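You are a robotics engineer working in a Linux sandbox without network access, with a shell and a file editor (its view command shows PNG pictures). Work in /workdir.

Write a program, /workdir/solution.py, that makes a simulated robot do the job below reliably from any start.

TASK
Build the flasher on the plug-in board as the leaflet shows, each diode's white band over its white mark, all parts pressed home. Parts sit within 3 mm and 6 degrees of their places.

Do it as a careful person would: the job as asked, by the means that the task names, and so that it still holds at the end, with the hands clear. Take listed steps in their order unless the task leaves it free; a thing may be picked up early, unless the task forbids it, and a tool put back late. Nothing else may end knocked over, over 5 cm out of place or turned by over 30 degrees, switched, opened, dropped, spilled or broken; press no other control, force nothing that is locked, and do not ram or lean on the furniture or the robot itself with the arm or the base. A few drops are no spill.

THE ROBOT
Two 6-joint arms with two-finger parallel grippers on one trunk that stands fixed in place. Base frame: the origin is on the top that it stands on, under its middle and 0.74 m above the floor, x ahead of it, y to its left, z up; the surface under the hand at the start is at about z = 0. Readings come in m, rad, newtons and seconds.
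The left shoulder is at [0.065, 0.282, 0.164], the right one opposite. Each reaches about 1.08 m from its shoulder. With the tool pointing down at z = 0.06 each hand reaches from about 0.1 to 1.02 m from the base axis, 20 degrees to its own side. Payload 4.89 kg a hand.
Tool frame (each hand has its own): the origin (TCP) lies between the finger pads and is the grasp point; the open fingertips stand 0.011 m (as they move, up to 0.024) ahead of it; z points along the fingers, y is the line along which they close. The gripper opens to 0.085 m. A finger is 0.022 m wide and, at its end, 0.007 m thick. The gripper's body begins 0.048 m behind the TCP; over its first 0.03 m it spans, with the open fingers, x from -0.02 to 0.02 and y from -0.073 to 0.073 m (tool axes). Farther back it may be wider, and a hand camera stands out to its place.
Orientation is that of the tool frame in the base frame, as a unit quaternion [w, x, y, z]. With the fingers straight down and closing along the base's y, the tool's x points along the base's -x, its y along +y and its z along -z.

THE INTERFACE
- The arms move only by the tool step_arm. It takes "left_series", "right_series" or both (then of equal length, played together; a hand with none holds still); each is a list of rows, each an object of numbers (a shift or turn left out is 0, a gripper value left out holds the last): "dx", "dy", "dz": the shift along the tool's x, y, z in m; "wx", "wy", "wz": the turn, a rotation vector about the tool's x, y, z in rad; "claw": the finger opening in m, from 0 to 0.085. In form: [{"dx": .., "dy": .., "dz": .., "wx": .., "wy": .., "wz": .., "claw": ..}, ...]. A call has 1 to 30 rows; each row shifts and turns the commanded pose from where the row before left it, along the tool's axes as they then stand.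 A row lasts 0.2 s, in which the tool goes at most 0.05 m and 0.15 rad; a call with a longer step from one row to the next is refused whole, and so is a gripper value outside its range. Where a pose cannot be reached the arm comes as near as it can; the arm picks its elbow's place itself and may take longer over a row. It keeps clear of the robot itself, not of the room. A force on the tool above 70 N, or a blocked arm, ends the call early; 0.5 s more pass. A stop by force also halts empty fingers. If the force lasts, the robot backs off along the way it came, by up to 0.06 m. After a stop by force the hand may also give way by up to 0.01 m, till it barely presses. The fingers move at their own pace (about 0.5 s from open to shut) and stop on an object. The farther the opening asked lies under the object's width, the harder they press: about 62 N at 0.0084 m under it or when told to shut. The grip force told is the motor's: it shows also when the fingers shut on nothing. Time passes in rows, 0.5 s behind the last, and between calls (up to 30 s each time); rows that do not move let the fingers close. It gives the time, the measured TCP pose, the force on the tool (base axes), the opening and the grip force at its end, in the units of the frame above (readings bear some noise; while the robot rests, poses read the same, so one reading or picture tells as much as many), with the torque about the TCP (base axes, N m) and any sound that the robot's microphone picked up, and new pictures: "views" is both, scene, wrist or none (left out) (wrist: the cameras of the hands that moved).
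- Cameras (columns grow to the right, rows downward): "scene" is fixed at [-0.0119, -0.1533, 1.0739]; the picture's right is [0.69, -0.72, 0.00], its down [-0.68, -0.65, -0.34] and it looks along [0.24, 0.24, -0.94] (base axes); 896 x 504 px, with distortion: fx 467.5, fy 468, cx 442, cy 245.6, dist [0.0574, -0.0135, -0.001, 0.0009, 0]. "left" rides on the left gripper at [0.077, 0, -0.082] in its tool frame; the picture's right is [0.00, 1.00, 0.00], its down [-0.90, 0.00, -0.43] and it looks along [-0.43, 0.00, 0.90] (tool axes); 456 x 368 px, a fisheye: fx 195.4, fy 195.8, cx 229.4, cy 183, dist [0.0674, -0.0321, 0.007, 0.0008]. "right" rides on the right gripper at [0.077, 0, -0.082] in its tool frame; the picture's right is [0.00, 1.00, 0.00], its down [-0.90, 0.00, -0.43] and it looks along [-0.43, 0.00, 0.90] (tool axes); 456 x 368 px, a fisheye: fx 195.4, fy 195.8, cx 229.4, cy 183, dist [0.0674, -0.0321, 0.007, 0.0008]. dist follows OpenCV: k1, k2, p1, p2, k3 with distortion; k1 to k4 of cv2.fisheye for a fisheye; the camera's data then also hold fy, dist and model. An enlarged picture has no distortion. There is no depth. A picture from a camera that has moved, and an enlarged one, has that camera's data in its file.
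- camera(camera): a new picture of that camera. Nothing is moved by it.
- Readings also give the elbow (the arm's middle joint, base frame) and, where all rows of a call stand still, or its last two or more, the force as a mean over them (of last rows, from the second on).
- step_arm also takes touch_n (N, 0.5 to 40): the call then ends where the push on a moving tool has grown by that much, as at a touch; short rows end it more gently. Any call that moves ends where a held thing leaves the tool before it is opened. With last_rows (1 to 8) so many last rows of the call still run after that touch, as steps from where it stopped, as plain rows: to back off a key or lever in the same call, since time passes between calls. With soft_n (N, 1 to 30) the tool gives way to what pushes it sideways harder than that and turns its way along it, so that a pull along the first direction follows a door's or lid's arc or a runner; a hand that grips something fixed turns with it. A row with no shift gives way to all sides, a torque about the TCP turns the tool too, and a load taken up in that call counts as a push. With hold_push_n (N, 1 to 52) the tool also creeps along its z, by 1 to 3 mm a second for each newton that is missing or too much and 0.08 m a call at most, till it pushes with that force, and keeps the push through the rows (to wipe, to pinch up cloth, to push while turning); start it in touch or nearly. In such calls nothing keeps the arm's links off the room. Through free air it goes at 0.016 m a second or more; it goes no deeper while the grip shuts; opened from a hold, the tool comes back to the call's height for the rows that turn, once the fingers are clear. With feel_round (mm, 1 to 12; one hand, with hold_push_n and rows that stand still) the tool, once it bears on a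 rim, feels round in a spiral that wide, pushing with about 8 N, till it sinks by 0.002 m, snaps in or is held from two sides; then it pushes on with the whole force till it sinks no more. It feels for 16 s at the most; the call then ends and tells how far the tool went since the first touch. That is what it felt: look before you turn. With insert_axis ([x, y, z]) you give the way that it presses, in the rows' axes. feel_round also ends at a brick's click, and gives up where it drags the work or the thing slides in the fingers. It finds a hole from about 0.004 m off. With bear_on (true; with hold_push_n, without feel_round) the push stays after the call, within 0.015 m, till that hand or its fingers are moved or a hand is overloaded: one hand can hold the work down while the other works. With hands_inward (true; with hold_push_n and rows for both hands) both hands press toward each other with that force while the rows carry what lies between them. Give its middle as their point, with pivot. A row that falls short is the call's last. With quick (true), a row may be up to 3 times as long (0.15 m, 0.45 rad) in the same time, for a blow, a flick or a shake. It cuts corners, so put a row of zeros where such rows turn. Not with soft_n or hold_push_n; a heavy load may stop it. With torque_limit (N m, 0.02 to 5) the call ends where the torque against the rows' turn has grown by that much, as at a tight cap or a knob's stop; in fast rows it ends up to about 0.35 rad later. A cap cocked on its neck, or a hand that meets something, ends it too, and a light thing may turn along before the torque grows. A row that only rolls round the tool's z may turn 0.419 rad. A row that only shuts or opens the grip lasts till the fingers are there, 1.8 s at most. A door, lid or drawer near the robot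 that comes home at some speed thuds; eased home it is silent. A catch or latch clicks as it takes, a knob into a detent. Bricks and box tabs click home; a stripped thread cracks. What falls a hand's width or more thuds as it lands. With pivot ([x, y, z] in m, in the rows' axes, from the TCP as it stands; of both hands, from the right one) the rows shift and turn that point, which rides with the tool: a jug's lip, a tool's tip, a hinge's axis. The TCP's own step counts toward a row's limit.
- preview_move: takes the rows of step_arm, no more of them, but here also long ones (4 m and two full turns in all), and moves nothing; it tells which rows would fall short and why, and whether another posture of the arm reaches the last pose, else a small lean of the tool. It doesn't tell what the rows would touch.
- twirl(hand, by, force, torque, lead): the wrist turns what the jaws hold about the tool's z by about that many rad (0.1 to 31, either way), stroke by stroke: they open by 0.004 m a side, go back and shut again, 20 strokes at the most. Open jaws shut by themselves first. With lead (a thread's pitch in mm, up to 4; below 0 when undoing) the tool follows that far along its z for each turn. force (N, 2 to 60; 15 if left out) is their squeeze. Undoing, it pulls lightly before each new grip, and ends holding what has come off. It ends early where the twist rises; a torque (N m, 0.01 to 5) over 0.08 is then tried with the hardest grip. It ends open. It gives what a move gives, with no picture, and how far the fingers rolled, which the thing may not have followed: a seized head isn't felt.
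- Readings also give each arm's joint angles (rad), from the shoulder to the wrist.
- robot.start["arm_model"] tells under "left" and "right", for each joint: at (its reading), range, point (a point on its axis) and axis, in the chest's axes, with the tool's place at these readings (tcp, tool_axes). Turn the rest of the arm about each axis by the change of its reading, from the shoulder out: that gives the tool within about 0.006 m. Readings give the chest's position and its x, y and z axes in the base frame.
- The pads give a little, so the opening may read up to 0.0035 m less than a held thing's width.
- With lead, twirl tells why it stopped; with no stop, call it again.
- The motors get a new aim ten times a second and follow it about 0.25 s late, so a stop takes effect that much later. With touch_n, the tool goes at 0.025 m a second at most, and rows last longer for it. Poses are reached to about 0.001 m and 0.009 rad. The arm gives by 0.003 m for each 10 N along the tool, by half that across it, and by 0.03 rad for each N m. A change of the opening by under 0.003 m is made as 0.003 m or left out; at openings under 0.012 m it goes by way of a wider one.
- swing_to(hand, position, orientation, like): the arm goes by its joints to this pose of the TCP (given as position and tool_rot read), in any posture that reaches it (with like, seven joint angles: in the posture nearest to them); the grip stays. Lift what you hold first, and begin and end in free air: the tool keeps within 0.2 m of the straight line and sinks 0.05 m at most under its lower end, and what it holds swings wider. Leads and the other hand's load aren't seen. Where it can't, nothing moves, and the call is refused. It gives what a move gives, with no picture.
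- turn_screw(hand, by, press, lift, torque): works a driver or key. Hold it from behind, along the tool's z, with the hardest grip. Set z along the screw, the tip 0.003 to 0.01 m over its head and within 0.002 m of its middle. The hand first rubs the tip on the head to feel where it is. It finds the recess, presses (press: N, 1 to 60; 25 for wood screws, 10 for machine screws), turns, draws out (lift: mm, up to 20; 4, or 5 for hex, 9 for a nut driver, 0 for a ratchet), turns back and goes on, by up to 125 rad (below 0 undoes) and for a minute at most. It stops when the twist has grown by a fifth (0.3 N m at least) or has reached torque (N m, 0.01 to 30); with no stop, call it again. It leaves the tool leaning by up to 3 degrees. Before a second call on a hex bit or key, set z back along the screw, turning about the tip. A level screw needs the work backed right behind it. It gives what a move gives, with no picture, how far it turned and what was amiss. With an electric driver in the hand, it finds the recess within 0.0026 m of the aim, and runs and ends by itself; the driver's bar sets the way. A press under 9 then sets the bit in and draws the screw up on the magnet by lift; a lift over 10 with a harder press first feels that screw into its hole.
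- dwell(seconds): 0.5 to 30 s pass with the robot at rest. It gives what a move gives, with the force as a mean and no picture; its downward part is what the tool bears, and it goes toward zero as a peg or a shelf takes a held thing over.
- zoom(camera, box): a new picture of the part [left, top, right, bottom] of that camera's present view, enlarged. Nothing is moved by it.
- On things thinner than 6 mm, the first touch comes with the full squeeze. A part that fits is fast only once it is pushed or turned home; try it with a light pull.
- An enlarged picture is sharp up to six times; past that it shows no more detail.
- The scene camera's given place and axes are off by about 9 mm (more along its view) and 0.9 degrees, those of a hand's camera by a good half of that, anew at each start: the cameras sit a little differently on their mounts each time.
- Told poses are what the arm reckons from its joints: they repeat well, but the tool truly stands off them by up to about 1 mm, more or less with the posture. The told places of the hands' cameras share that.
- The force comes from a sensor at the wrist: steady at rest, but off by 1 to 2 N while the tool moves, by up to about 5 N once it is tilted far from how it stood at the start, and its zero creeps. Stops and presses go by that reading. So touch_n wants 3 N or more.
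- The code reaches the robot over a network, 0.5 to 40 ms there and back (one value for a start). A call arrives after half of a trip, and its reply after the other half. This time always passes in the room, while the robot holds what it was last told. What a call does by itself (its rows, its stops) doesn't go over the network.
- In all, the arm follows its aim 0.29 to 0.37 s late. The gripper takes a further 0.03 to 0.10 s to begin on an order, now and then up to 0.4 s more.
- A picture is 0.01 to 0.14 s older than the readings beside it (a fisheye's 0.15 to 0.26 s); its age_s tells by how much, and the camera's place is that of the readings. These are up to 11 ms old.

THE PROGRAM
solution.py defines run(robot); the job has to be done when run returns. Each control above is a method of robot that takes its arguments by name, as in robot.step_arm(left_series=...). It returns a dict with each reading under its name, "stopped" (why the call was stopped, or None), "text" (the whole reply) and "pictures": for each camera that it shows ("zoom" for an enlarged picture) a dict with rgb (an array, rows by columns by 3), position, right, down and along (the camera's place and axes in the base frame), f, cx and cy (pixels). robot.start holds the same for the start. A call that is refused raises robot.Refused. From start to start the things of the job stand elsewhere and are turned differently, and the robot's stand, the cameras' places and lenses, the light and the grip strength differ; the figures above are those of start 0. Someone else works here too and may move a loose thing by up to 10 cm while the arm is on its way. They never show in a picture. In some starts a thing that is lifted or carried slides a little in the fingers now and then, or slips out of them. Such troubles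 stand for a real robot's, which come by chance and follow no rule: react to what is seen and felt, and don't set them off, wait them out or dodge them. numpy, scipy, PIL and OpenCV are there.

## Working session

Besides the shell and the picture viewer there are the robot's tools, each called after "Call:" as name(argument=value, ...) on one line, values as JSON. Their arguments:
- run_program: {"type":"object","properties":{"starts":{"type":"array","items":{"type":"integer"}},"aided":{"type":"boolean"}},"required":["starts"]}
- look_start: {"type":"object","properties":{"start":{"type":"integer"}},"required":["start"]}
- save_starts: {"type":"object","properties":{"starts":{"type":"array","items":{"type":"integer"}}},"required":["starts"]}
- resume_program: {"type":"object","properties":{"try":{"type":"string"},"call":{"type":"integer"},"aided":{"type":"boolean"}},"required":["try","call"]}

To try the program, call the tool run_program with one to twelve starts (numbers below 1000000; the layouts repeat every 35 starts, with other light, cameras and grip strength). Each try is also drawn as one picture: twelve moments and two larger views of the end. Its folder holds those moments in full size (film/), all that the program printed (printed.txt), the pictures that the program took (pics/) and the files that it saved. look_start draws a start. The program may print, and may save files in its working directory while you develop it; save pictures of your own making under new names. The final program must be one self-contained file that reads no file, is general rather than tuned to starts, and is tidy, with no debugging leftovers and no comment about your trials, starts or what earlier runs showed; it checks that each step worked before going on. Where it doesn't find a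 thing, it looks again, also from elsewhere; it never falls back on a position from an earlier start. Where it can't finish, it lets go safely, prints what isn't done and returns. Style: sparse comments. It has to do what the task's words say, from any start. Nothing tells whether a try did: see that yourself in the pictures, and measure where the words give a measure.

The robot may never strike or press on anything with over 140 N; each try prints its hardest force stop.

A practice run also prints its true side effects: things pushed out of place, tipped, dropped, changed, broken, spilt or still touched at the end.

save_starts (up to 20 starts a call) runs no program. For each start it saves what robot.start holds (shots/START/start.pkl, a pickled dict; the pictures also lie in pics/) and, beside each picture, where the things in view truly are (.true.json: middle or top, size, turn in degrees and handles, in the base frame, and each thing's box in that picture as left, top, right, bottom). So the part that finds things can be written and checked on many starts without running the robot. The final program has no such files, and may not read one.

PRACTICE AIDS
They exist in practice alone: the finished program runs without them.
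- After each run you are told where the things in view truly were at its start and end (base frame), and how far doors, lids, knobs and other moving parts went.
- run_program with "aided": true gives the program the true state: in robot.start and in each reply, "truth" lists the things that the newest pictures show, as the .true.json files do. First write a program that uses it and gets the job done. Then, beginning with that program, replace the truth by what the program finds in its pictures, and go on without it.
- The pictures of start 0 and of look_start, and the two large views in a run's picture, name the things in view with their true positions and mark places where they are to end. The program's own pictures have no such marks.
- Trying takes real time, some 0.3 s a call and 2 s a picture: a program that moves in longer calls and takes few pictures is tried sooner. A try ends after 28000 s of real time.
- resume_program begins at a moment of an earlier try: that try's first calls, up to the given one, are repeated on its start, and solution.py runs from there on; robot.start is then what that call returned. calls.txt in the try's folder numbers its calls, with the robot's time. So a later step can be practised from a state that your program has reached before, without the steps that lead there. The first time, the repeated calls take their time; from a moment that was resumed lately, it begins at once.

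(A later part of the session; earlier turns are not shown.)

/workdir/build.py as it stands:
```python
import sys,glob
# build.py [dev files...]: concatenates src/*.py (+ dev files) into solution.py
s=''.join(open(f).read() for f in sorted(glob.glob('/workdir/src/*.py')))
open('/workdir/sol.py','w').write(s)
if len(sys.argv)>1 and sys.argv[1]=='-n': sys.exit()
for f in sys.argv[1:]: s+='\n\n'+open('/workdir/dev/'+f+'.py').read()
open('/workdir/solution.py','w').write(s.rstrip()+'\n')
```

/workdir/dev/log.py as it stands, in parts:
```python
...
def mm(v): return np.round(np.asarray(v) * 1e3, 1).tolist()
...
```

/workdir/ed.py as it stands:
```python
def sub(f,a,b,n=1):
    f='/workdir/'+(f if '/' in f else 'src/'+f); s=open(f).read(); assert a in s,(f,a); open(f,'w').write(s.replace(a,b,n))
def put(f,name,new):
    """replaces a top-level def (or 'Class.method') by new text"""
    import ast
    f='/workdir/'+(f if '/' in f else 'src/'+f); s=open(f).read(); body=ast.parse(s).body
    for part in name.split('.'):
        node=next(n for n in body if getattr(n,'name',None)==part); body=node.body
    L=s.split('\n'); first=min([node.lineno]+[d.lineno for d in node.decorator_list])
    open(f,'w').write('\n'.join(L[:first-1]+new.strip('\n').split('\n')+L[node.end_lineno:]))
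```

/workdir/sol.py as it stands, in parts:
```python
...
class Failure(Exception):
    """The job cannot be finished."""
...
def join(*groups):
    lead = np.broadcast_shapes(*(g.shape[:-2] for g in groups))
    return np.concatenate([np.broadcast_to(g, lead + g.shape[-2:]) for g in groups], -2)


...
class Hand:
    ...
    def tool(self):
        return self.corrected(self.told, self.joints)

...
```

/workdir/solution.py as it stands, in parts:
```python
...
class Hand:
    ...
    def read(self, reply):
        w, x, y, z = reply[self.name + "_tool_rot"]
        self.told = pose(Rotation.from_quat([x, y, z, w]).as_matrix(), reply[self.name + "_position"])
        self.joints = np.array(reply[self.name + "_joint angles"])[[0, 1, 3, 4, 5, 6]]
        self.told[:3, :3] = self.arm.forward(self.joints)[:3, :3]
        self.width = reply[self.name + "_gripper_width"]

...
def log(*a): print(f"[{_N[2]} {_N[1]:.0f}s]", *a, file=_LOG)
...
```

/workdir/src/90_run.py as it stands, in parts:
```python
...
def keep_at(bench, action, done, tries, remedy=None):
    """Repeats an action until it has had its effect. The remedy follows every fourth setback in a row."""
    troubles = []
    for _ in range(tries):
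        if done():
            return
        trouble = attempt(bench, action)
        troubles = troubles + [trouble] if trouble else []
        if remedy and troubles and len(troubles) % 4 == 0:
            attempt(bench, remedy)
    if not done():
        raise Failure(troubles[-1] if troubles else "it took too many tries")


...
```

```bash
cd /workdir; python3 - <<'E'
from ed import *
sub('90_run.py','''        if done():
            return
        trouble = attempt''','''        if done() or len(troubles) > 15:
            break
        trouble = attempt''')
import glob,collections
c=collections.Counter()
for f in glob.glob('runs/02[13457]*/log.txt')+glob.glob('runs/03[23]*/log.txt'):
    n=open(f).read().count('raised Setback'); c[n]+=1
    if n>4: print(f,n)
print(sorted(c.items()))
E
sed -n '/^def keep_at/,/^def review/p' src/90_run.py; python3 build.py; python3 unused.py; awk 'length>120' solution.py; python3 -m pyflakes solution.py 2>&1 | head; grep -n -i -E "open\(|pickle|debug|trial|truth|start [0-9]|todo|print\(" solution.py; wc -l solution.py; cp solution.py v/final_034.py
```

```text
runs/024_start48/log.txt 6
runs/027_start51/log.txt 16
runs/027_start86/log.txt 8
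[(0, 29), (1, 21), (2, 1), (6, 1), (8, 1), (16, 1)]
def keep_at(bench, action, done, tries, remedy=None):
    """Repeats an action until it has had its effect. The remedy follows every fourth setback in a row."""
    troubles = []
    for _ in range(tries):
        if done() or len(troubles) > 15:
            break
        trouble = attempt(bench, action)
        troubles = troubles + [trouble] if trouble else []
        if remedy and troubles and len(troubles) % 4 == 0:
            attempt(bench, remedy)
    if not done():
        raise Failure(troubles[-1] if troubles else "it took too many tries")


def review(bench):
unused def run
attrs never read set()
blank runs [] short gaps []
python3.13: No module named pyflakes
699:            trials = poses[:, None] @ nudge(steps)
700:            scores = judge(trials.reshape(-1, 4, 4), level).reshape(len(poses), count)
701:            poses = trials[np.arange(len(poses)), scores.argmax(1)]
725:            trials = pose((about(Z, yaws) @ turn)[:, None], places + (floor + height) * Z).reshape(-1, 4, 4)
726:            seeds.append(distinct(trials, judge(trials, 0), 3))
727:        trials = pose(Rotation.from_quat(RNG.normal(size=(2000, 4))).as_matrix(),
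729:        seeds.append(distinct(trials, judge(trials, 0), 10))
736:        trials = (poses[:, None] @ FLIPS).reshape(-1, 4, 4)
737:        trials = trials[np.argsort(-judge(trials, 1, True))[:4]]
738:        poses, scores = self.climb(trials, lambda poses, level: judge(poses, level, True), [(1, 0.6, 2), (1, 0.3, 1)])
820:        trials = best @ pose(about(Z, turn), np.c_[x, y, 0 * x])
821:        inner, outer = (carry(trials, outline + side * inward * max(reach / 5, MM)) for side in (1, -1))
822:        score = -20 * sum(apart(trials, guess) * np.array([[1], [0.1]]))
828:        best, reach, swing = trials[score.argmax()], reach / 2, swing / 1.8
1386:    trials = frame @ pose(about(Z, turn), np.c_[x, y, 0 * x]) @ inverse(frame) @ start
1387:    scores = evidence.score(trials, 0) + evidence.score(trials, 1, True)
1388:    return trials[np.argmax(scores - np.hypot(x, y) / MM - 25 * np.abs(turn))]
1461:    trials = shift(np.arange(0, 17, 1.5)[:, None] * MM * Z) @ home
1462:    start = trials[np.argmax(evidence.score(trials, 0) + evidence.score(trials, 1))]
2098:        print(f"Not finished: {reason}. Not plugged in: {missing or 'nothing, but the last check is missing'}.")
2100 solution.py
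```

```bash
cd /workdir; cat > dev/giveup.py <<'E'
_plug_in, _lift, _S = plug_in, lift, dict(plugs=0, stuck=0)
def plug_in(bench, hand, slots):
    if slots[0][0] == "orange": raise Failure("test: giving up with a part in hand")
    return _plug_in(bench, hand, slots)
import builtins
def range(*a): return builtins.range(2) if a == (40,) else builtins.range(*a)
E
python3 build.py log giveup
```

```text
(no output)
```

Call:
run_program(starts=[51,70])

```text
start 51: the program ran to its end; ended at 442 s after 315 calls; force stops 0; side effects: none; picture: runs/034_start51/film.png
truly, at the start (base frame, m): white link plug middle [0.234, 0.471, 0.009], turned -8.0 degrees; beige resistor middle [0.5, 0.308, 0.009], turned 46.0 degrees; red diode middle [0.107, 0.224, 0.009], turned 23.0 degrees; orange capacitor middle [0.351, 0.454, 0.009], turned -28.0 degrees; blue resistor middle [0.521, 0.455, 0.009], turned 56.0 degrees; white link plug middle [0.426, 0.25, 0.009], turned 106.0 degrees; black transistor middle [0.309, 0.524, 0.015], turned 120.0 degrees; orange capacitor middle [0.143, 0.079, 0.009], turned 162.0 degrees; blue resistor middle [0.186, -0.03, 0.009], turned 21.0 degrees; green diode middle [0.273, 0.002, 0.028], turned 47.0 degrees; white link plug middle [0.407, -0.078, 0.009], turned -124.0 degrees; beige resistor middle [0.485, 0.075, 0.009], turned 63.0 degrees; black transistor middle [0.492, -0.07, 0.015], turned 65.0 degrees; flasher leaflet middle [0.634, 0.024, 0.133], turned -88.0 degrees; parts holder middle [0.33, -0.16, 0.01], turned -90.0 degrees; parts holder middle [0.33, 0.34, 0.01], turned -90.0 degrees
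truly, at the end (base frame, m): white link plug middle [0.284, 0.09, 0.028], turned -90.0 degrees; beige resistor middle [0.5, 0.308, 0.009], turned 46.0 degrees; red diode middle [0.107, 0.224, 0.009], turned 23.0 degrees; orange capacitor middle [0.351, 0.454, 0.009], turned -28.0 degrees; blue resistor middle [0.521, 0.455, 0.009], turned 56.0 degrees; white link plug middle [0.234, 0.138, 0.028], turned 90.0 degrees; black transistor middle [0.309, 0.524, 0.015], turned 120.0 degrees; orange capacitor middle [0.143, 0.079, 0.009], turned 162.0 degrees; blue resistor middle [0.186, -0.03, 0.009], turned 21.0 degrees; green diode middle [0.273, 0.002, 0.032], turned 47.0 degrees; white link plug middle [0.234, 0.042, 0.028], turned -90.0 degrees; beige resistor middle [0.485, 0.075, 0.009], turned 63.0 degrees; black transistor middle [0.268, 0.196, 0.028], turned -90.0 degrees; horseshoe core middle [0.43, -0.595, 0.036], turned -86.0 degrees; red coil middle [0.332, -0.62, 0.024], turned -96.0 degrees; thumb nut middle [0.305, -0.53, 0.007], turned -90.0 degrees
truly, parts that move: teal kit box lid flap turns from 90 (shut) to 0 (open) degrees: 0 at the start, 0 to 0 on the way, 0 at the end; teal kit box lid turns from 90 (shut) to 0 (open) degrees: 0 at the start, 0 to 0 on the way, 0 at the end
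Not finished: the green diode is stuck. Not plugged in: transistor, capacitor, capacitor, green diode, red diode, blue resistor, blue resistor, beige resistor, beige resistor.
seated 4 cpu 27 wall 394 robot 442 {'stuck': 1, 'BUG he {NAMES[part.colour]} is stuck")\n<run_path>.Failure: the green diode is stuck\n': 1}

start 70: the program ran to its end; ended at 482 s after 327 calls; force stops 0; side effects: none; picture: runs/034_start70/film.png
truly, at the start (base frame, m): white link plug middle [0.186, 0.359, 0.009], turned 96.0 degrees; beige resistor middle [0.395, 0.113, 0.009], turned 117.0 degrees; red diode middle [0.089, 0.205, 0.009], turned 109.0 degrees; orange capacitor middle [0.074, 0.15, 0.009], turned -90.0 degrees; blue resistor middle [0.268, 0.395, 0.009], turned 157.0 degrees; white link plug middle [0.398, -0.055, 0.009], turned -107.0 degrees; black transistor middle [0.392, 0.025, 0.015], turned 68.0 degrees; orange capacitor middle [0.403, -0.281, 0.009], turned 124.0 degrees; blue resistor middle [0.089, -0.149, 0.009], turned 23.0 degrees; green diode middle [0.072, 0.085, 0.009], turned 175.0 degrees; white link plug middle [0.001, -0.217, 0.009], turned 46.0 degrees; beige resistor middle [0.313, -0.171, 0.021], turned 135.0 degrees; black transistor middle [0.349, -0.381, 0.015], turned -38.0 degrees; flasher leaflet middle [0.544, -0.018, 0.133], turned -87.0 degrees
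truly, at the end (base frame, m): white link plug middle [0.134, 0.038, 0.028], turned -90.0 degrees; beige resistor middle [0.395, 0.113, 0.009], turned 117.0 degrees; red diode middle [0.089, 0.205, 0.009], turned 109.0 degrees; orange capacitor middle [0.074, 0.15, 0.009], turned -90.0 degrees; blue resistor middle [0.268, 0.395, 0.009], turned 157.0 degrees; white link plug middle [0.134, -0.058, 0.028], turned 90.0 degrees; black transistor middle [0.168, -0.104, 0.028], turned -90.0 degrees; orange capacitor middle [0.298, -0.263, 0.029], turned 114.0 degrees; blue resistor middle [0.089, -0.149, 0.009], turned 23.0 degrees; green diode middle [0.072, 0.085, 0.009], turned 175.0 degrees; white link plug middle [0.184, -0.01, 0.028], turned 90.0 degrees; beige resistor middle [0.313, -0.171, 0.021], turned 135.0 degrees; black transistor middle [0.168, 0.096, 0.028], turned -90.0 degrees; horseshoe core middle [0.33, -0.695, 0.036], turned -86.0 degrees
Not finished: test: giving up with a part in hand. Not plugged in: capacitor, capacitor, green diode, red diode, blue resistor, blue resistor, beige resistor, beige resistor.
seated 5 cpu 33 wall 435 robot 482 {'BUG ^^^^^^^^^^^^^^^^^^^^^^^\n<run_path>.Failure: test: giving up with a part in hand\n': 1}
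```

```bash
cd /workdir; python3 build.py; cmp solution.py v/final_034.py && echo same; tail -14 solution.py
```

```text
same
                attempt(bench, set_down)
    for hand in bench.hands:
        attempt(bench, lambda: bench.make_way(hand, placed(bench.board, BOARD_SHAPE)))


def run(robot):
    bench = Bench(robot)
    try:
        build(bench)
    except Failure as reason:
        missing = ", ".join(NAMES[slot[0]] for slot in open_slots(bench, SLOTS))
        print(f"Not finished: {reason}. Not plugged in: {missing or 'nothing, but the last check is missing'}.")
    if bench.board is not None:
        withdraw(bench)
```

Call:
run_program(starts=[117,118,119,120,121,122,123,124,125,126,127,128])

```text
start 117: the program ran to its end; ended at 987 s after 602 calls; force stops 0; side effects: none; picture: runs/035_start117/film.png
truly, at the start (base frame, m): white link plug middle [0.278, 0.305, 0.009], turned -96.0 degrees; beige resistor middle [0.16, -0.196, 0.009], turned 64.0 degrees; red diode middle [0.078, 0.148, 0.009], turned 9.0 degrees; orange capacitor middle [0.357, 0.314, 0.009], turned 105.0 degrees; blue resistor middle [0.516, 0.216, 0.009], turned 157.0 degrees; white link plug middle [0.163, 0.173, 0.009], turned 127.0 degrees; black transistor middle [0.514, 0.129, 0.015], turned 119.0 degrees; orange capacitor middle [0.159, -0.122, 0.009], turned -74.0 degrees; blue resistor middle [0.348, -0.414, 0.009], turned -3.0 degrees; green diode middle [0.102, -0.045, 0.009], turned -121.0 degrees; white link plug middle [0.434, -0.426, 0.009], turned -71.0 degrees; beige resistor middle [0.063, -0.247, 0.009], turned 93.0 degrees; black transistor middle [0.381, -0.225, 0.015], turned -106.0 degrees; flasher leaflet middle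 [0.583, -0.184, 0.133], turned -93.0 degrees; parts holder middle [0.33, 0.19, 0.01], turned -90.0 degrees; parts holder middle [0.33, -0.31, 0.01], turned -90.0 degrees
truly, at the end (base frame, m): white link plug middle [0.284, -0.06, 0.028], turned 90.0 degrees; beige resistor middle [0.398, 0.04, 0.028], turned -90.0 degrees; red diode middle [0.348, 0.04, 0.028], turned -90.0 degrees; orange capacitor middle [0.312, -0.122, 0.028], turned 90.0 degrees; blue resistor middle [0.398, -0.025, 0.028], turned 90.0 degrees; white link plug middle [0.234, -0.012, 0.028], turned 90.0 degrees; black transistor middle [0.268, 0.046, 0.028], turned -90.0 degrees; orange capacitor middle [0.312, 0.002, 0.028], turned -90.0 degrees; blue resistor middle [0.398, -0.095, 0.028], turned -90.0 degrees; green diode middle [0.348, -0.16, 0.028], turned -90.0 degrees; white link plug middle [0.234, -0.108, 0.028], turned 90.0 degrees; beige resistor middle [0.398, -0.16, 0.028], turned 90.0 degrees; black transistor middle [0.268, -0.154, 0.028], turned -90.0 degrees; horseshoe core middle [0.43, -0.745, 0.036], turned -86.0 degrees; thumb nut middle [0.305, -0.68, 0.007], turned -90.0 degrees
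truly, parts that move: teal kit box left lid wing turns from 90 (shut) to 0 (open) degrees: 0 at the start, 0 to 0 on the way, 0 at the end; teal kit box lid turns from 90 (shut) to 0 (open) degrees: 0 at the start, 0 to 0 on the way, 0 at the end; teal kit box lid flap turns from 90 (shut) to 0 (open) degrees: 0 at the start, 0 to 0 on the way, 0 at the end

start 118: the program ran to its end; ended at 925 s after 597 calls; force stops 0; side effects: none; picture: runs/035_start118/film.png
truly, at the start (base frame, m): white link plug middle [0.252, 0.429, 0.009], turned 64.0 degrees; beige resistor middle [0.487, 0.09, 0.009], turned 82.0 degrees; red diode middle [0.172, 0.032, 0.009], turned -83.0 degrees; orange capacitor middle [0.419, 0.407, 0.009], turned 97.0 degrees; blue resistor middle [0.076, 0.067, 0.009], turned 85.0 degrees; white link plug middle [0.182, 0.263, 0.009], turned -47.0 degrees; black transistor middle [0.348, 0.21, 0.018], turned 54.0 degrees; orange capacitor middle [0.058, -0.147, 0.009], turned 121.0 degrees; blue resistor middle [0.154, -0.054, 0.009], turned -109.0 degrees; green diode middle [0.242, -0.328, 0.009], turned 172.0 degrees; white link plug middle [0.39, -0.313, 0.009], turned -165.0 degrees; beige resistor middle [0.232, -0.124, 0.009], turned 96.0 degrees; black transistor middle [0.436, -0.123, 0.015], turned -14.0 degrees; flasher leaflet middle [0.636, -0.011, 0.133], turned -86.0 degrees; parts holder middle [0.33, -0.21, 0.01], turned -90.0 degrees; parts holder middle [0.33, 0.29, 0.01], turned -90.0 degrees
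truly, at the end (base frame, m): white link plug middle [0.234, -0.008, 0.028], turned -90.0 degrees; beige resistor middle [0.398, 0.14, 0.028], turned 90.0 degrees; red diode middle [0.348, 0.14, 0.028], turned -90.0 degrees; orange capacitor middle [0.312, 0.102, 0.028], turned 90.0 degrees; blue resistor middle [0.398, 0.005, 0.028], turned 90.0 degrees; white link plug middle [0.234, 0.088, 0.028], turned -90.0 degrees; black transistor middle [0.268, 0.146, 0.028], turned -90.0 degrees; orange capacitor middle [0.312, -0.022, 0.028], turned 90.0 degrees; blue resistor middle [0.398, 0.075, 0.028], turned -90.0 degrees; green diode middle [0.348, -0.06, 0.028], turned -90.0 degrees; white link plug middle [0.284, 0.04, 0.028], turned -90.0 degrees; beige resistor middle [0.398, -0.06, 0.028], turned -90.0 degrees; black transistor middle [0.268, -0.054, 0.028], turned -90.0 degrees; horseshoe core middle [0.43, -0.645, 0.036], turned -86.0 degrees; red coil middle [0.332, -0.67, 0.024], turned -96.0 degrees; thumb nut middle [0.305, -0.58, 0.007], turned -90.0 degrees
truly, parts that move: teal kit box lid flap turns from 90 (shut) to 0 (open) degrees: 0 at the start, 0 to 0 on the way, 0 at the end; teal kit box right lid wing turns from 90 (shut) to 0 (open) degrees: 0 at the start, 0 to 0 on the way, 0 at the end

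start 119: the program ran to its end; ended at 1152 s after 699 calls; force stops 0; side effects: none; picture: runs/035_start119/film.png
truly, at the start (base frame, m): white link plug middle [0.49, 0.348, 0.009], turned 117.0 degrees; beige resistor middle [0.04, 0.28, 0.009], turned -178.0 degrees; red diode middle [0.264, 0.202, 0.009], turned 95.0 degrees; orange capacitor middle [0.491, 0.091, 0.009], turned 85.0 degrees; blue resistor middle [0.266, 0.424, 0.009], turned 126.0 degrees; white link plug middle [0.349, 0.208, 0.013], turned 37.0 degrees; black transistor middle [0.167, 0.199, 0.015], turned -138.0 degrees; orange capacitor middle [0.08, 0.066, 0.009], turned -177.0 degrees; blue resistor middle [0.502, -0.086, 0.009], turned 49.0 degrees; green diode middle [0.165, 0.114, 0.009], turned 106.0 degrees; white link plug middle [0.402, -0.295, 0.009], turned -86.0 degrees; beige resistor middle [0.112, -0.221, 0.009], turned -70.0 degrees; black transistor middle [0.475, -0.173, 0.016], turned 55.0 degrees; flasher leaflet middle [0.649, 0.004, 0.133], turned -88.0 degrees; parts holder middle [0.33, 0.29, 0.01], turned -90.0 degrees; parts holder middle [0.337, -0.204, 0.01], turned -91.0 degrees
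truly, at the end (base frame, m): white link plug middle [0.284, 0.04, 0.028], turned -90.0 degrees; beige resistor middle [0.398, -0.06, 0.028], turned 90.0 degrees; red diode middle [0.348, 0.14, 0.028], turned -90.0 degrees; orange capacitor middle [0.312, -0.022, 0.028], turned 90.0 degrees; blue resistor middle [0.398, 0.075, 0.028], turned -90.0 degrees; white link plug middle [0.234, 0.088, 0.028], turned -90.0 degrees; black transistor middle [0.268, 0.146, 0.028], turned -90.0 degrees; orange capacitor middle [0.312, 0.102, 0.028], turned 90.0 degrees; blue resistor middle [0.398, 0.005, 0.028], turned 90.0 degrees; green diode middle [0.348, -0.06, 0.028], turned -90.0 degrees; white link plug middle [0.234, -0.008, 0.028], turned 90.0 degrees; beige resistor middle [0.398, 0.14, 0.028], turned 90.0 degrees; black transistor middle [0.268, -0.054, 0.028], turned -90.0 degrees; horseshoe core middle [0.43, -0.645, 0.036], turned -86.0 degrees; red coil middle [0.332, -0.67, 0.024], turned -96.0 degrees; thumb nut middle [0.305, -0.58, 0.007], turned -90.0 degrees
truly, parts that move: teal kit box lid flap turns from 90 (shut) to 0 (open) degrees: 0 at the start, 0 to 0 on the way, 0 at the end; teal kit box lid turns from 90 (shut) to 0 (open) degrees: 0 at the start, 0 to 0 on the way, 0 at the end

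start 120: the program ran to its end; ended at 1091 s after 728 calls; force stops 0; side effects: none; picture: runs/035_start120/film.png
truly, at the start (base frame, m): white link plug middle [0.069, 0.229, 0.009], turned -1.0 degrees; beige resistor middle [0.126, 0.051, 0.009], turned -104.0 degrees; red diode middle [0.107, -0.001, 0.009], turned -39.0 degrees; orange capacitor middle [0.269, 0.402, 0.009], turned 149.0 degrees; blue resistor middle [0.571, 0.244, 0.009], turned -81.0 degrees; white link plug middle [0.428, 0.284, 0.009], turned -160.0 degrees; black transistor middle [0.425, 0.21, 0.015], turned 149.0 degrees; orange capacitor middle [0.175, -0.177, 0.009], turned -3.0 degrees; blue resistor middle [0.07, -0.116, 0.009], turned -71.0 degrees; green diode middle [0.28, -0.177, 0.013], turned -85.0 degrees; white link plug middle [0.019, -0.195, 0.009], turned -73.0 degrees; beige resistor middle [0.438, 0.022, 0.009], turned 3.0 degrees; black transistor middle [0.243, -0.369, 0.015], turned 138.0 degrees; flasher leaflet middle [0.564, -0.09, 0.133], turned -101.0 degrees; parts holder middle [0.28, -0.26, 0.01], turned -90.0 degrees; parts holder middle [0.28, 0.24, 0.01], turned -90.0 degrees
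truly, at the end (base frame, m): white link plug middle [0.234, -0.01, 0.028], turned -90.0 degrees; beige resistor middle [0.348, 0.09, 0.028], turned 90.0 degrees; red diode middle [0.298, 0.09, 0.028], turned -90.0 degrees; orange capacitor middle [0.262, 0.052, 0.028], turned -90.0 degrees; blue resistor middle [0.348, -0.045, 0.028], turned -90.0 degrees; white link plug middle [0.184, -0.058, 0.028], turned -90.0 degrees; black transistor middle [0.218, 0.096, 0.028], turned -90.0 degrees; orange capacitor middle [0.262, -0.072, 0.028], turned -90.0 degrees; blue resistor middle [0.348, 0.025, 0.028], turned -90.0 degrees; green diode middle [0.298, -0.11, 0.028], turned -90.0 degrees; white link plug middle [0.184, 0.038, 0.028], turned -90.0 degrees; beige resistor middle [0.348, -0.11, 0.028], turned 90.0 degrees; black transistor middle [0.218, -0.104, 0.028], turned -90.0 degrees; horseshoe core middle [0.38, -0.695, 0.036], turned -86.0 degrees
truly, parts that move: teal kit box left lid wing turns from 90 (shut) to 0 (open) degrees: 0 at the start, 0 to 0 on the way, 0 at the end; teal kit box lid flap turns from 90 (shut) to 0 (open) degrees: 0 at the start, 0 to 0 on the way, 0 at the end; teal kit box lid turns from 90 (shut) to 0 (open) degrees: 0 at the start, 0 to 0 on the way, 0 at the end

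start 121: the program ran to its end; ended at 1195 s after 613 calls; force stops 1, the hardest at 87 N; side effects: none; picture: runs/035_start121/film.png
truly, at the start (base frame, m): white link plug middle [0.234, 0.471, 0.009], turned -8.0 degrees; beige resistor middle [0.5, 0.308, 0.009], turned 46.0 degrees; red diode middle [0.107, 0.224, 0.009], turned 23.0 degrees; orange capacitor middle [0.351, 0.454, 0.009], turned -28.0 degrees; blue resistor middle [0.521, 0.455, 0.009], turned 56.0 degrees; white link plug middle [0.426, 0.25, 0.009], turned 106.0 degrees; black transistor middle [0.309, 0.524, 0.015], turned 120.0 degrees; orange capacitor middle [0.143, 0.079, 0.009], turned 162.0 degrees; blue resistor middle [0.186, -0.03, 0.009], turned 21.0 degrees; green diode middle [0.273, 0.002, 0.028], turned 47.0 degrees; white link plug middle [0.407, -0.078, 0.009], turned -124.0 degrees; beige resistor middle [0.485, 0.075, 0.009], turned 63.0 degrees; black transistor middle [0.492, -0.07, 0.015], turned 65.0 degrees; flasher leaflet middle [0.634, 0.024, 0.133], turned -88.0 degrees; parts holder middle [0.33, -0.16, 0.01], turned -90.0 degrees; parts case middle [0.135, 0.815, 0.009], turned -94.0 degrees
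truly, at the end (base frame, m): white link plug middle [0.234, 0.042, 0.028], turned -90.0 degrees; beige resistor middle [0.5, 0.308, 0.009], turned 46.0 degrees; orange capacitor middle [0.351, 0.454, 0.009], turned -28.0 degrees; blue resistor middle [0.521, 0.455, 0.009], turned 56.0 degrees; white link plug middle [0.234, 0.138, 0.028], turned 90.0 degrees; black transistor middle [0.268, 0.196, 0.028], turned -90.0 degrees; green diode middle [0.276, 0.001, 0.028], turned 61.0 degrees; white link plug middle [0.284, 0.09, 0.028], turned -90.0 degrees; beige resistor middle [0.485, 0.075, 0.009], turned 63.0 degrees; black transistor middle [0.501, -0.041, 0.015], turned 67.0 degrees; red coil middle [0.332, -0.62, 0.024], turned -96.0 degrees; horseshoe core middle [0.43, -0.595, 0.036], turned -86.0 degrees; iron yoke middle [0.245, -0.61, 0.01], turned -93.0 degrees; clamp bar middle [0.227, -0.81, 0.005], turned -88.0 degrees
truly, parts that move: teal kit box lid flap turns from 90 (shut) to 0 (open) degrees: 0 at the start, 0 to 0 on the way, 0 at the end
Not finished: the green diode is stuck. Not plugged in: transistor, capacitor, capacitor, green diode, red diode, blue resistor, blue resistor, beige resistor, beige resistor.

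start 122: the program ran to its end; ended at 956 s after 602 calls; force stops 0; side effects: none; picture: runs/035_start122/film.png
truly, at the start (base frame, m): white link plug middle [0.292, 0.371, 0.009], turned 2.0 degrees; beige resistor middle [0.154, 0.109, 0.009], turned -107.0 degrees; red diode middle [0.068, 0.085, 0.009], turned 97.0 degrees; orange capacitor middle [0.487, -0.062, 0.009], turned 131.0 degrees; blue resistor middle [0.089, 0.281, 0.009], turned -37.0 degrees; white link plug middle [0.477, 0.205, 0.009], turned 138.0 degrees; black transistor middle [0.367, 0.418, 0.015], turned 153.0 degrees; orange capacitor middle [0.362, -0.315, 0.009], turned -82.0 degrees; blue resistor middle [0.493, -0.179, 0.009], turned 163.0 degrees; green diode middle [0.168, -0.05, 0.009], turned -121.0 degrees; white link plug middle [0.079, -0.091, 0.009], turned 58.0 degrees; beige resistor middle [0.085, -0.197, 0.009], turned -176.0 degrees; black transistor middle [0.171, 0.037, 0.015], turned 94.0 degrees; flasher leaflet middle [0.637, 0.128, 0.133], turned -90.0 degrees; parts holder middle [0.33, -0.21, 0.01], turned -90.0 degrees; parts holder middle [0.33, 0.29, 0.01], turned -90.0 degrees
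truly, at the end (base frame, m): white link plug middle [0.234, -0.008, 0.028], turned 90.0 degrees; beige resistor middle [0.398, 0.14, 0.028], turned 90.0 degrees; red diode middle [0.348, 0.14, 0.028], turned -90.0 degrees; orange capacitor middle [0.312, -0.022, 0.028], turned 90.0 degrees; blue resistor middle [0.398, 0.075, 0.028], turned 90.0 degrees; white link plug middle [0.234, 0.088, 0.028], turned 90.0 degrees; black transistor middle [0.268, 0.146, 0.028], turned -90.0 degrees; orange capacitor middle [0.312, 0.102, 0.028], turned -90.0 degrees; blue resistor middle [0.398, 0.005, 0.028], turned 90.0 degrees; green diode middle [0.348, -0.06, 0.028], turned -90.0 degrees; white link plug middle [0.284, 0.04, 0.028], turned 90.0 degrees; beige resistor middle [0.398, -0.06, 0.028], turned 90.0 degrees; black transistor middle [0.268, -0.054, 0.028], turned -90.0 degrees; horseshoe core middle [0.43, -0.645, 0.036], turned -86.0 degrees; red coil middle [0.332, -0.67, 0.024], turned -96.0 degrees; thumb nut middle [0.305, -0.58, 0.007], turned -90.0 degrees
truly, parts that move: teal kit box left lid wing turns from 90 (shut) to 0 (open) degrees: 0 at the start, 0 to 0 on the way, 0 at the end

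start 123: the program ran to its end; ended at 960 s after 594 calls; force stops 0; side effects: none; picture: runs/035_start123/film.png
truly, at the start (base frame, m): white link plug middle [0.189, 0.274, 0.009], turned -123.0 degrees; beige resistor middle [0.109, -0.068, 0.009], turned 105.0 degrees; red diode middle [0.338, 0.349, 0.009], turned -153.0 degrees; orange capacitor middle [0.411, 0.297, 0.009], turned 107.0 degrees; blue resistor middle [0.23, 0.331, 0.009], turned -4.0 degrees; white link plug middle [0.494, 0.148, 0.009], turned -129.0 degrees; black transistor middle [0.145, 0.179, 0.015], turned -77.0 degrees; orange capacitor middle [0.302, -0.225, 0.013], turned -13.0 degrees; blue resistor middle [0.08, -0.207, 0.009], turned 44.0 degrees; green diode middle [0.349, -0.423, 0.009], turned -28.0 degrees; white link plug middle [0.496, -0.112, 0.009], turned 62.0 degrees; beige resistor middle [0.509, -0.258, 0.009], turned 93.0 degrees; black transistor middle [0.347, -0.339, 0.026], turned -88.0 degrees; flasher leaflet middle [0.658, -0.091, 0.133], turned -88.0 degrees; parts holder middle [0.315, -0.309, 0.01], turned -88.0 degrees; parts holder middle [0.33, 0.19, 0.01], turned -90.0 degrees
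truly, at the end (base frame, m): white link plug middle [0.284, -0.06, 0.028], turned 90.0 degrees; beige resistor middle [0.398, -0.16, 0.028], turned -90.0 degrees; red diode middle [0.348, 0.04, 0.028], turned -90.0 degrees; orange capacitor middle [0.312, -0.122, 0.028], turned 90.0 degrees; blue resistor middle [0.398, -0.025, 0.028], turned -90.0 degrees; white link plug middle [0.234, -0.108, 0.028], turned 90.0 degrees; black transistor middle [0.268, -0.154, 0.028], turned -90.0 degrees; orange capacitor middle [0.312, 0.002, 0.028], turned -90.0 degrees; blue resistor middle [0.398, -0.095, 0.028], turned -90.0 degrees; green diode middle [0.348, -0.16, 0.028], turned -90.0 degrees; white link plug middle [0.234, -0.012, 0.028], turned -90.0 degrees; beige resistor middle [0.398, 0.04, 0.028], turned -90.0 degrees; black transistor middle [0.268, 0.046, 0.028], turned -90.0 degrees; horseshoe core middle [0.43, -0.745, 0.036], turned -86.0 degrees; thumb nut middle [0.305, -0.68, 0.007], turned -90.0 degrees
truly, parts that move: teal kit box lid turns from 90 (shut) to 0 (open) degrees: 0 at the start, 0 to 0 on the way, 0 at the end; teal kit box right lid wing turns from 90 (shut) to 0 (open) degrees: 0 at the start, 0 to 0 on the way, 0 at the end; teal kit box lid flap turns from 90 (shut) to 0 (open) degrees: 0 at the start, 0 to 0 on the way, 0 at the end

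start 124: the program ran to its end; ended at 987 s after 607 calls; force stops 0; side effects: none; picture: runs/035_start124/film.png
truly, at the start (base frame, m): white link plug middle [0.279, 0.46, 0.009], turned 44.0 degrees; beige resistor middle [0.506, 0.252, 0.009], turned 60.0 degrees; red diode middle [0.062, 0.251, 0.009], turned 100.0 degrees; orange capacitor middle [0.172, 0.192, 0.009], turned -117.0 degrees; blue resistor middle [0.119, 0.063, 0.009], turned 161.0 degrees; white link plug middle [0.478, 0.168, 0.009], turned 90.0 degrees; black transistor middle [0.188, 0.394, 0.015], turned 144.0 degrees; orange capacitor middle [0.173, -0.073, 0.009], turned -136.0 degrees; blue resistor middle [0.275, -0.123, 0.009], turned 169.0 degrees; green diode middle [0.236, -0.368, 0.009], turned 97.0 degrees; white link plug middle [0.338, -0.313, 0.009], turned -102.0 degrees; beige resistor middle [0.481, 0.044, 0.009], turned 58.0 degrees; black transistor middle [0.028, -0.167, 0.015], turned -102.0 degrees; flasher leaflet middle [0.647, -0.036, 0.133], turned -83.0 degrees; parts holder middle [0.33, -0.21, 0.01], turned -90.0 degrees; parts holder middle [0.33, 0.29, 0.01], turned -90.0 degrees
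truly, at the end (base frame, m): white link plug middle [0.234, -0.008, 0.028], turned -90.0 degrees; beige resistor middle [0.398, 0.14, 0.028], turned 90.0 degrees; red diode middle [0.348, 0.14, 0.028], turned -90.0 degrees; orange capacitor middle [0.312, -0.022, 0.028], turned 90.0 degrees; blue resistor middle [0.398, 0.075, 0.028], turned 90.0 degrees; white link plug middle [0.284, 0.04, 0.028], turned -90.0 degrees; black transistor middle [0.268, -0.054, 0.028], turned -90.0 degrees; orange capacitor middle [0.312, 0.102, 0.028], turned 90.0 degrees; blue resistor middle [0.398, 0.005, 0.028], turned -90.0 degrees; green diode middle [0.348, -0.06, 0.028], turned -90.0 degrees; white link plug middle [0.234, 0.088, 0.028], turned -90.0 degrees; beige resistor middle [0.398, -0.06, 0.028], turned 90.0 degrees; black transistor middle [0.268, 0.146, 0.028], turned -90.0 degrees; horseshoe core middle [0.43, -0.645, 0.036], turned -86.0 degrees; red coil middle [0.332, -0.67, 0.024], turned -96.0 degrees; thumb nut middle [0.305, -0.58, 0.007], turned -90.0 degrees
truly, parts that move: teal kit box lid flap turns from 90 (shut) to 0 (open) degrees: 0 at the start, 0 to 0 on the way, 0 at the end; teal kit box lid turns from 90 (shut) to 0 (open) degrees: 0 at the start, 0 to 0 on the way, 0 at the end

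start 125: the program ran to its end; ended at 979 s after 594 calls; force stops 0; side effects: none; picture: runs/035_start125/film.png
truly, at the start (base frame, m): white link plug middle [0.313, 0.38, 0.009], turned -141.0 degrees; beige resistor middle [0.136, 0.157, 0.009], turned 23.0 degrees; red diode middle [0.461, 0.22, 0.009], turned -7.0 degrees; orange capacitor middle [0.196, 0.159, 0.021], turned 75.0 degrees; blue resistor middle [-0.076, 0.159, 0.009], turned -86.0 degrees; white link plug middle [0.058, 0.211, 0.009], turned -98.0 degrees; black transistor middle [0.301, 0.155, 0.015], turned -24.0 degrees; blue resistor middle [0.36, -0.168, 0.009], turned 111.0 degrees; green diode middle [0.064, -0.089, 0.009], turned -64.0 degrees; white link plug middle [-0.026, -0.272, 0.009], turned 46.0 degrees; beige resistor middle [0.22, -0.402, 0.009], turned 116.0 degrees; black transistor middle [0.083, -0.205, 0.015], turned 23.0 degrees; flasher leaflet middle [0.53, -0.099, 0.133], turned -93.0 degrees
truly, at the end (base frame, m): white link plug middle [0.134, 0.038, 0.028], turned 90.0 degrees; beige resistor middle [0.298, -0.11, 0.028], turned 90.0 degrees; red diode middle [0.248, 0.09, 0.028], turned -90.0 degrees; orange capacitor middle [0.212, 0.052, 0.028], turned 90.0 degrees; blue resistor middle [0.298, 0.025, 0.028], turned -90.0 degrees; white link plug middle [0.184, -0.01, 0.028], turned -90.0 degrees; black transistor middle [0.168, -0.104, 0.028], turned -90.0 degrees; orange capacitor middle [0.212, -0.072, 0.028], turned -90.0 degrees; blue resistor middle [0.298, -0.045, 0.028], turned 90.0 degrees; green diode middle [0.248, -0.11, 0.028], turned -90.0 degrees; white link plug middle [0.134, -0.058, 0.028], turned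 90.0 degrees; beige resistor middle [0.298, 0.09, 0.028], turned -90.0 degrees; black transistor middle [0.168, 0.096, 0.028], turned -90.0 degrees; horseshoe core middle [0.33, -0.695, 0.036], turned -86.0 degrees
truly, parts that move: teal kit box lid flap turns from 90 (shut) to 0 (open) degrees: 0 at the start, 0 to 0 on the way, 0 at the end; teal kit box left lid wing turns from 90 (shut) to 0 (open) degrees: 0 at the start, 0 to 0 on the way, 0 at the end

start 126: the program ran to its end; ended at 940 s after 611 calls; force stops 0; side effects: none; picture: runs/035_start126/film.png
truly, at the start (base frame, m): white link plug middle [0.309, 0.368, 0.009], turned -92.0 degrees; beige resistor middle [0.151, 0.034, 0.009], turned -156.0 degrees; red diode middle [0.482, 0.062, 0.009], turned 173.0 degrees; orange capacitor middle [0.137, 0.243, 0.009], turned -117.0 degrees; blue resistor middle [0.203, 0.156, 0.009], turned -105.0 degrees; white link plug middle [0.525, 0.322, 0.009], turned -20.0 degrees; black transistor middle [0.112, 0.164, 0.015], turned 113.0 degrees; orange capacitor middle [0.141, -0.059, 0.009], turned 91.0 degrees; blue resistor middle [0.074, -0.279, 0.009], turned -134.0 degrees; green diode middle [0.481, -0.228, 0.009], turned -79.0 degrees; white link plug middle [0.127, -0.155, 0.009], turned -139.0 degrees; beige resistor middle [0.47, -0.009, 0.009], turned -90.0 degrees; black transistor middle [0.485, -0.175, 0.015], turned -42.0 degrees; flasher leaflet middle [0.635, -0.081, 0.133], turned -93.0 degrees; parts holder middle [0.33, 0.24, 0.01], turned -90.0 degrees; parts holder middle [0.33, -0.26, 0.01], turned -90.0 degrees
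truly, at the end (base frame, m): white link plug middle [0.284, -0.01, 0.028], turned -90.0 degrees; beige resistor middle [0.398, -0.11, 0.028], turned 90.0 degrees; red diode middle [0.348, 0.09, 0.028], turned -90.0 degrees; orange capacitor middle [0.312, -0.072, 0.028], turned 90.0 degrees; blue resistor middle [0.398, 0.025, 0.028], turned -90.0 degrees; white link plug middle [0.234, -0.058, 0.028], turned 90.0 degrees; black transistor middle [0.268, 0.096, 0.028], turned -90.0 degrees; orange capacitor middle [0.312, 0.052, 0.028], turned -90.0 degrees; blue resistor middle [0.398, -0.045, 0.028], turned -90.0 degrees; green diode middle [0.348, -0.11, 0.028], turned -90.0 degrees; white link plug middle [0.234, 0.038, 0.028], turned -90.0 degrees; beige resistor middle [0.398, 0.09, 0.028], turned -90.0 degrees; black transistor middle [0.268, -0.104, 0.028], turned -90.0 degrees; horseshoe core middle [0.43, -0.695, 0.036], turned -86.0 degrees; thumb nut middle [0.305, -0.63, 0.007], turned -90.0 degrees; red coil middle [0.332, -0.72, 0.024], turned -96.0 degrees

start 127: the program ran to its end; ended at 1127 s after 629 calls; force stops 0; side effects: none; picture: runs/035_start127/film.png
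truly, at the start (base frame, m): white link plug middle [0.158, 0.009, 0.009], turned -34.0 degrees; beige resistor middle [0.245, 0.419, 0.009], turned -108.0 degrees; red diode middle [0.362, 0.415, 0.009], turned -111.0 degrees; orange capacitor middle [0.37, 0.208, 0.019], turned 36.0 degrees; blue resistor middle [0.483, 0.208, 0.009], turned 12.0 degrees; white link plug middle [0.056, 0.26, 0.009], turned 83.0 degrees; black transistor middle [0.485, -0.006, 0.015], turned -48.0 degrees; orange capacitor middle [0.488, -0.185, 0.009], turned -130.0 degrees; blue resistor middle [0.255, -0.13, 0.009], turned 62.0 degrees; green diode middle [0.363, -0.341, 0.009], turned 128.0 degrees; white link plug middle [0.457, -0.12, 0.009], turned -134.0 degrees; beige resistor middle [0.076, -0.236, 0.009], turned -2.0 degrees; black transistor middle [0.223, -0.331, 0.015], turned -61.0 degrees; flasher leaflet middle [0.642, 0.023, 0.133], turned -89.0 degrees; horseshoe core middle [0.43, -0.645, 0.036], turned -86.0 degrees; red coil middle [0.332, -0.67, 0.024], turned -96.0 degrees
truly, at the end (base frame, m): white link plug middle [0.234, -0.008, 0.028], turned 90.0 degrees; beige resistor middle [0.398, 0.14, 0.028], turned 90.0 degrees; red diode middle [0.348, 0.14, 0.028], turned -90.0 degrees; orange capacitor middle [0.312, -0.022, 0.028], turned 90.0 degrees; blue resistor middle [0.398, 0.005, 0.028], turned 90.0 degrees; white link plug middle [0.234, 0.088, 0.028], turned 90.0 degrees; black transistor middle [0.268, -0.054, 0.028], turned -90.0 degrees; orange capacitor middle [0.312, 0.102, 0.028], turned -90.0 degrees; blue resistor middle [0.398, 0.075, 0.028], turned 90.0 degrees; green diode middle [0.348, -0.06, 0.028], turned -90.0 degrees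; white link plug middle [0.284, 0.04, 0.028], turned -90.0 degrees; beige resistor middle [0.398, -0.06, 0.028], turned 90.0 degrees; black transistor middle [0.268, 0.146, 0.028], turned -90.0 degrees; parts holder middle [0.33, 0.29, 0.01], turned -90.0 degrees; flasher leaflet middle [0.642, 0.023, 0.133], turned -89.0 degrees; parts holder middle [0.33, -0.21, 0.01], turned -90.0 degrees
truly, parts that move: teal kit box lid flap turns from 90 (shut) to 0 (open) degrees: 0 at the start, 0 to 0 on the way, 0 at the end

start 128: the program ran to its end; ended at 1010 s after 959 calls; force stops 2, the hardest at 70 N; side effects: none; picture: runs/035_start128/film.png
truly, at the start (base frame, m): white link plug middle [0.372, 0.297, 0.009], turned -77.0 degrees; beige resistor middle [0.294, 0.104, 0.016], turned 0.0 degrees; red diode middle [0.105, -0.004, 0.009], turned 5.0 degrees; orange capacitor middle [0.33, 0.101, 0.009], turned 180.0 degrees; blue resistor middle [0.255, 0.331, 0.009], turned 35.0 degrees; white link plug middle [0.398, 0.107, 0.009], turned -90.0 degrees; black transistor middle [0.442, 0.073, 0.015], turned -173.0 degrees; orange capacitor middle [0.117, -0.193, 0.009], turned -82.0 degrees; blue resistor middle [0.051, -0.218, 0.009], turned -89.0 degrees; green diode middle [0.099, -0.103, 0.009], turned -146.0 degrees; white link plug middle [0.441, -0.182, 0.009], turned -74.0 degrees; beige resistor middle [0.355, -0.22, 0.009], turned -26.0 degrees; black transistor middle [0.303, -0.223, 0.016], turned -25.0 degrees; flasher leaflet middle [0.585, -0.062, 0.133], turned -91.0 degrees; parts holder middle [0.28, 0.19, 0.01], turned -90.0 degrees; parts holder middle [0.28, -0.31, 0.01], turned -90.0 degrees
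truly, at the end (base frame, m): white link plug middle [0.234, -0.06, 0.028], turned -90.0 degrees; beige resistor middle [0.299, 0.105, 0.01], turned -179.0 degrees; red diode middle [0.105, -0.004, 0.009], turned 5.0 degrees; orange capacitor middle [0.34, 0.102, 0.009], turned -178.0 degrees; blue resistor middle [0.255, 0.331, 0.009], turned 35.0 degrees; white link plug middle [0.184, -0.012, 0.028], turned -90.0 degrees; black transistor middle [0.218, 0.046, 0.028], turned -90.0 degrees; orange capacitor middle [0.262, 0.002, 0.028], turned -90.0 degrees; blue resistor middle [0.051, -0.218, 0.009], turned -89.0 degrees; green diode middle [0.099, -0.103, 0.009], turned -146.0 degrees; white link plug middle [0.184, -0.108, 0.028], turned 90.0 degrees; beige resistor middle [0.355, -0.22, 0.009], turned -26.0 degrees; black transistor middle [0.218, -0.154, 0.028], turned -90.0 degrees; horseshoe core middle [0.38, -0.745, 0.036], turned -86.0 degrees
truly, parts that move: teal kit box right back ear turns from 90 (shut) to 0 (open) degrees: 0 at the start, 0 to 0 on the way, 0 at the end; teal kit box left back ear turns from 90 (shut) to 0 (open) degrees: 0 at the start, 0 to 0 on the way, 0 at the end
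Not finished: the capacitor lies where the fingers cannot take it. Not plugged in: capacitor, green diode, red diode, blue resistor, blue resistor, beige resistor, beige resistor.
```

```bash
cd /workdir; ls runs/035_start121; sed -n '290,296p' runs/035_start121/calls.txt | cut -c1-250; grep -n -i "limit" runs/035_start121/calls.txt runs/035_start128/calls.txt | cut -c1-300
```

```text
calls.txt
film
film.png
pics
printed.txt
solution.py
290 398.9 s step_arm
291 398.9 s zoom
292 400.4 s step_arm
293 400.4 s zoom
294 402.9 s step_arm
295 402.9 s zoom
296 406.6 s step_arm
```

```bash
cd /workdir; python3 - <<'E'
import re
for run,lo,hi in(('035_start121',296,613),):
    L=[l.split() for l in open(f'runs/{run}/calls.txt') if l[0].isdigit()]
    out=[];t0=0
    for l in L:
        n,t=int(l[0]),float(l[1])
        if lo<=n<=hi and (n<380 or n>590): out.append(f"{n}:{l[3][0]}{t-t0:.1f}")
        t0=t
    print(' '.join(out))
E
head -3 runs/035_start121/calls.txt | cut -c1-200; ls runs/035_start121/pics | grep png | tail -22 | tr '\n' ' '
```

```text
296:s3.7 297:z0.1 298:s2.7 299:z0.0 300:s1.2 301:s2.6 302:s1.2 303:s1.2 304:s1.5 305:s1.0 306:s1.1 307:s1.2 308:s6.7 309:s6.6 310:s1.1 311:s1.1 312:s1.5 313:s1.4 314:s1.0 315:s1.1 316:s6.6 317:s6.7 318:s1.0 319:s1.1 320:s1.1 321:s1.3 322:s1.1 323:s1.0 324:s6.7 325:s6.6 326:s0.8 327:s1.1 328:s1.5 329:s1.3 330:s1.0 331:s1.1 332:s6.6 333:s6.7 334:s0.8 335:s1.1 336:s1.0 337:s1.4 338:s1.1 339:s1.0 340:s6.6 341:s6.7 342:s1.2 343:s1.1 344:s1.0 345:s1.4 346:s1.1 347:s1.0 348:s6.7 349:s6.6 350:s1.7 351:s1.0 352:s1.1 353:s1.4 354:s1.0 355:s1.3 356:s6.6 357:s6.6 358:s1.3 359:s1.0 360:s1.9 361:s1.3 362:s1.3 363:s6.6 364:s6.7 365:s0.8 366:s1.1 367:s1.8 368:s1.4 369:s1.1 370:s1.0 371:s6.7 372:s6.6 373:s0.9 374:s0.9 375:s1.5 376:s1.4 377:s1.0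 378:s1.0 379:s6.7 591:s6.7 592:s0.7 593:s1.8 594:s1.3 595:s1.0 596:s1.1 597:s6.6 598:s6.5 599:s0.8 600:s1.8 601:s1.1 602:s1.0 603:s1.1 604:s6.6 605:s6.7 606:s1.0 607:s0.7 608:s2.0 609:s1.6 610:s3.3 611:s6.0 612:s1.3 613:s2.4
1 1.1 s step_arm
2 2.5 s step_arm
3 7.6 s step_arm
262_zoom.png 263_zoom.png 264_zoom.png 275_zoom.png 276_zoom.png 278_zoom.png 281_zoom.png 284_zoom.png 286_zoom.png 289_zoom.png 297_zoom.png 298_zoom.png 304_zoom.png 305_zoom.png 312_zoom.png 313_zoom.png 317_zoom.png 326_zoom.png 328_zoom.png 330_zoom.png 333_zoom.png 335_zoom.png 
```

```bash
cd /workdir; cat > dev/pull.py <<'E'
_lift = lift
def lift(hand, tool):
    r = _lift(hand, tool)
    if not r:
        t = [x for x in hand.robot.camera(camera=hand.name).get("truth", []) if "green" in x["name"]]
        log("   lift stopped at", mm(hand.tool[:3, 3] - tool[:3, 3]), hand.force.round(0), mm(hand.width), [(x["centre"], x["yaw"], x["tilt"]) for x in t])
    return r
E
python3 build.py log pull
```

```text
(no output)
```

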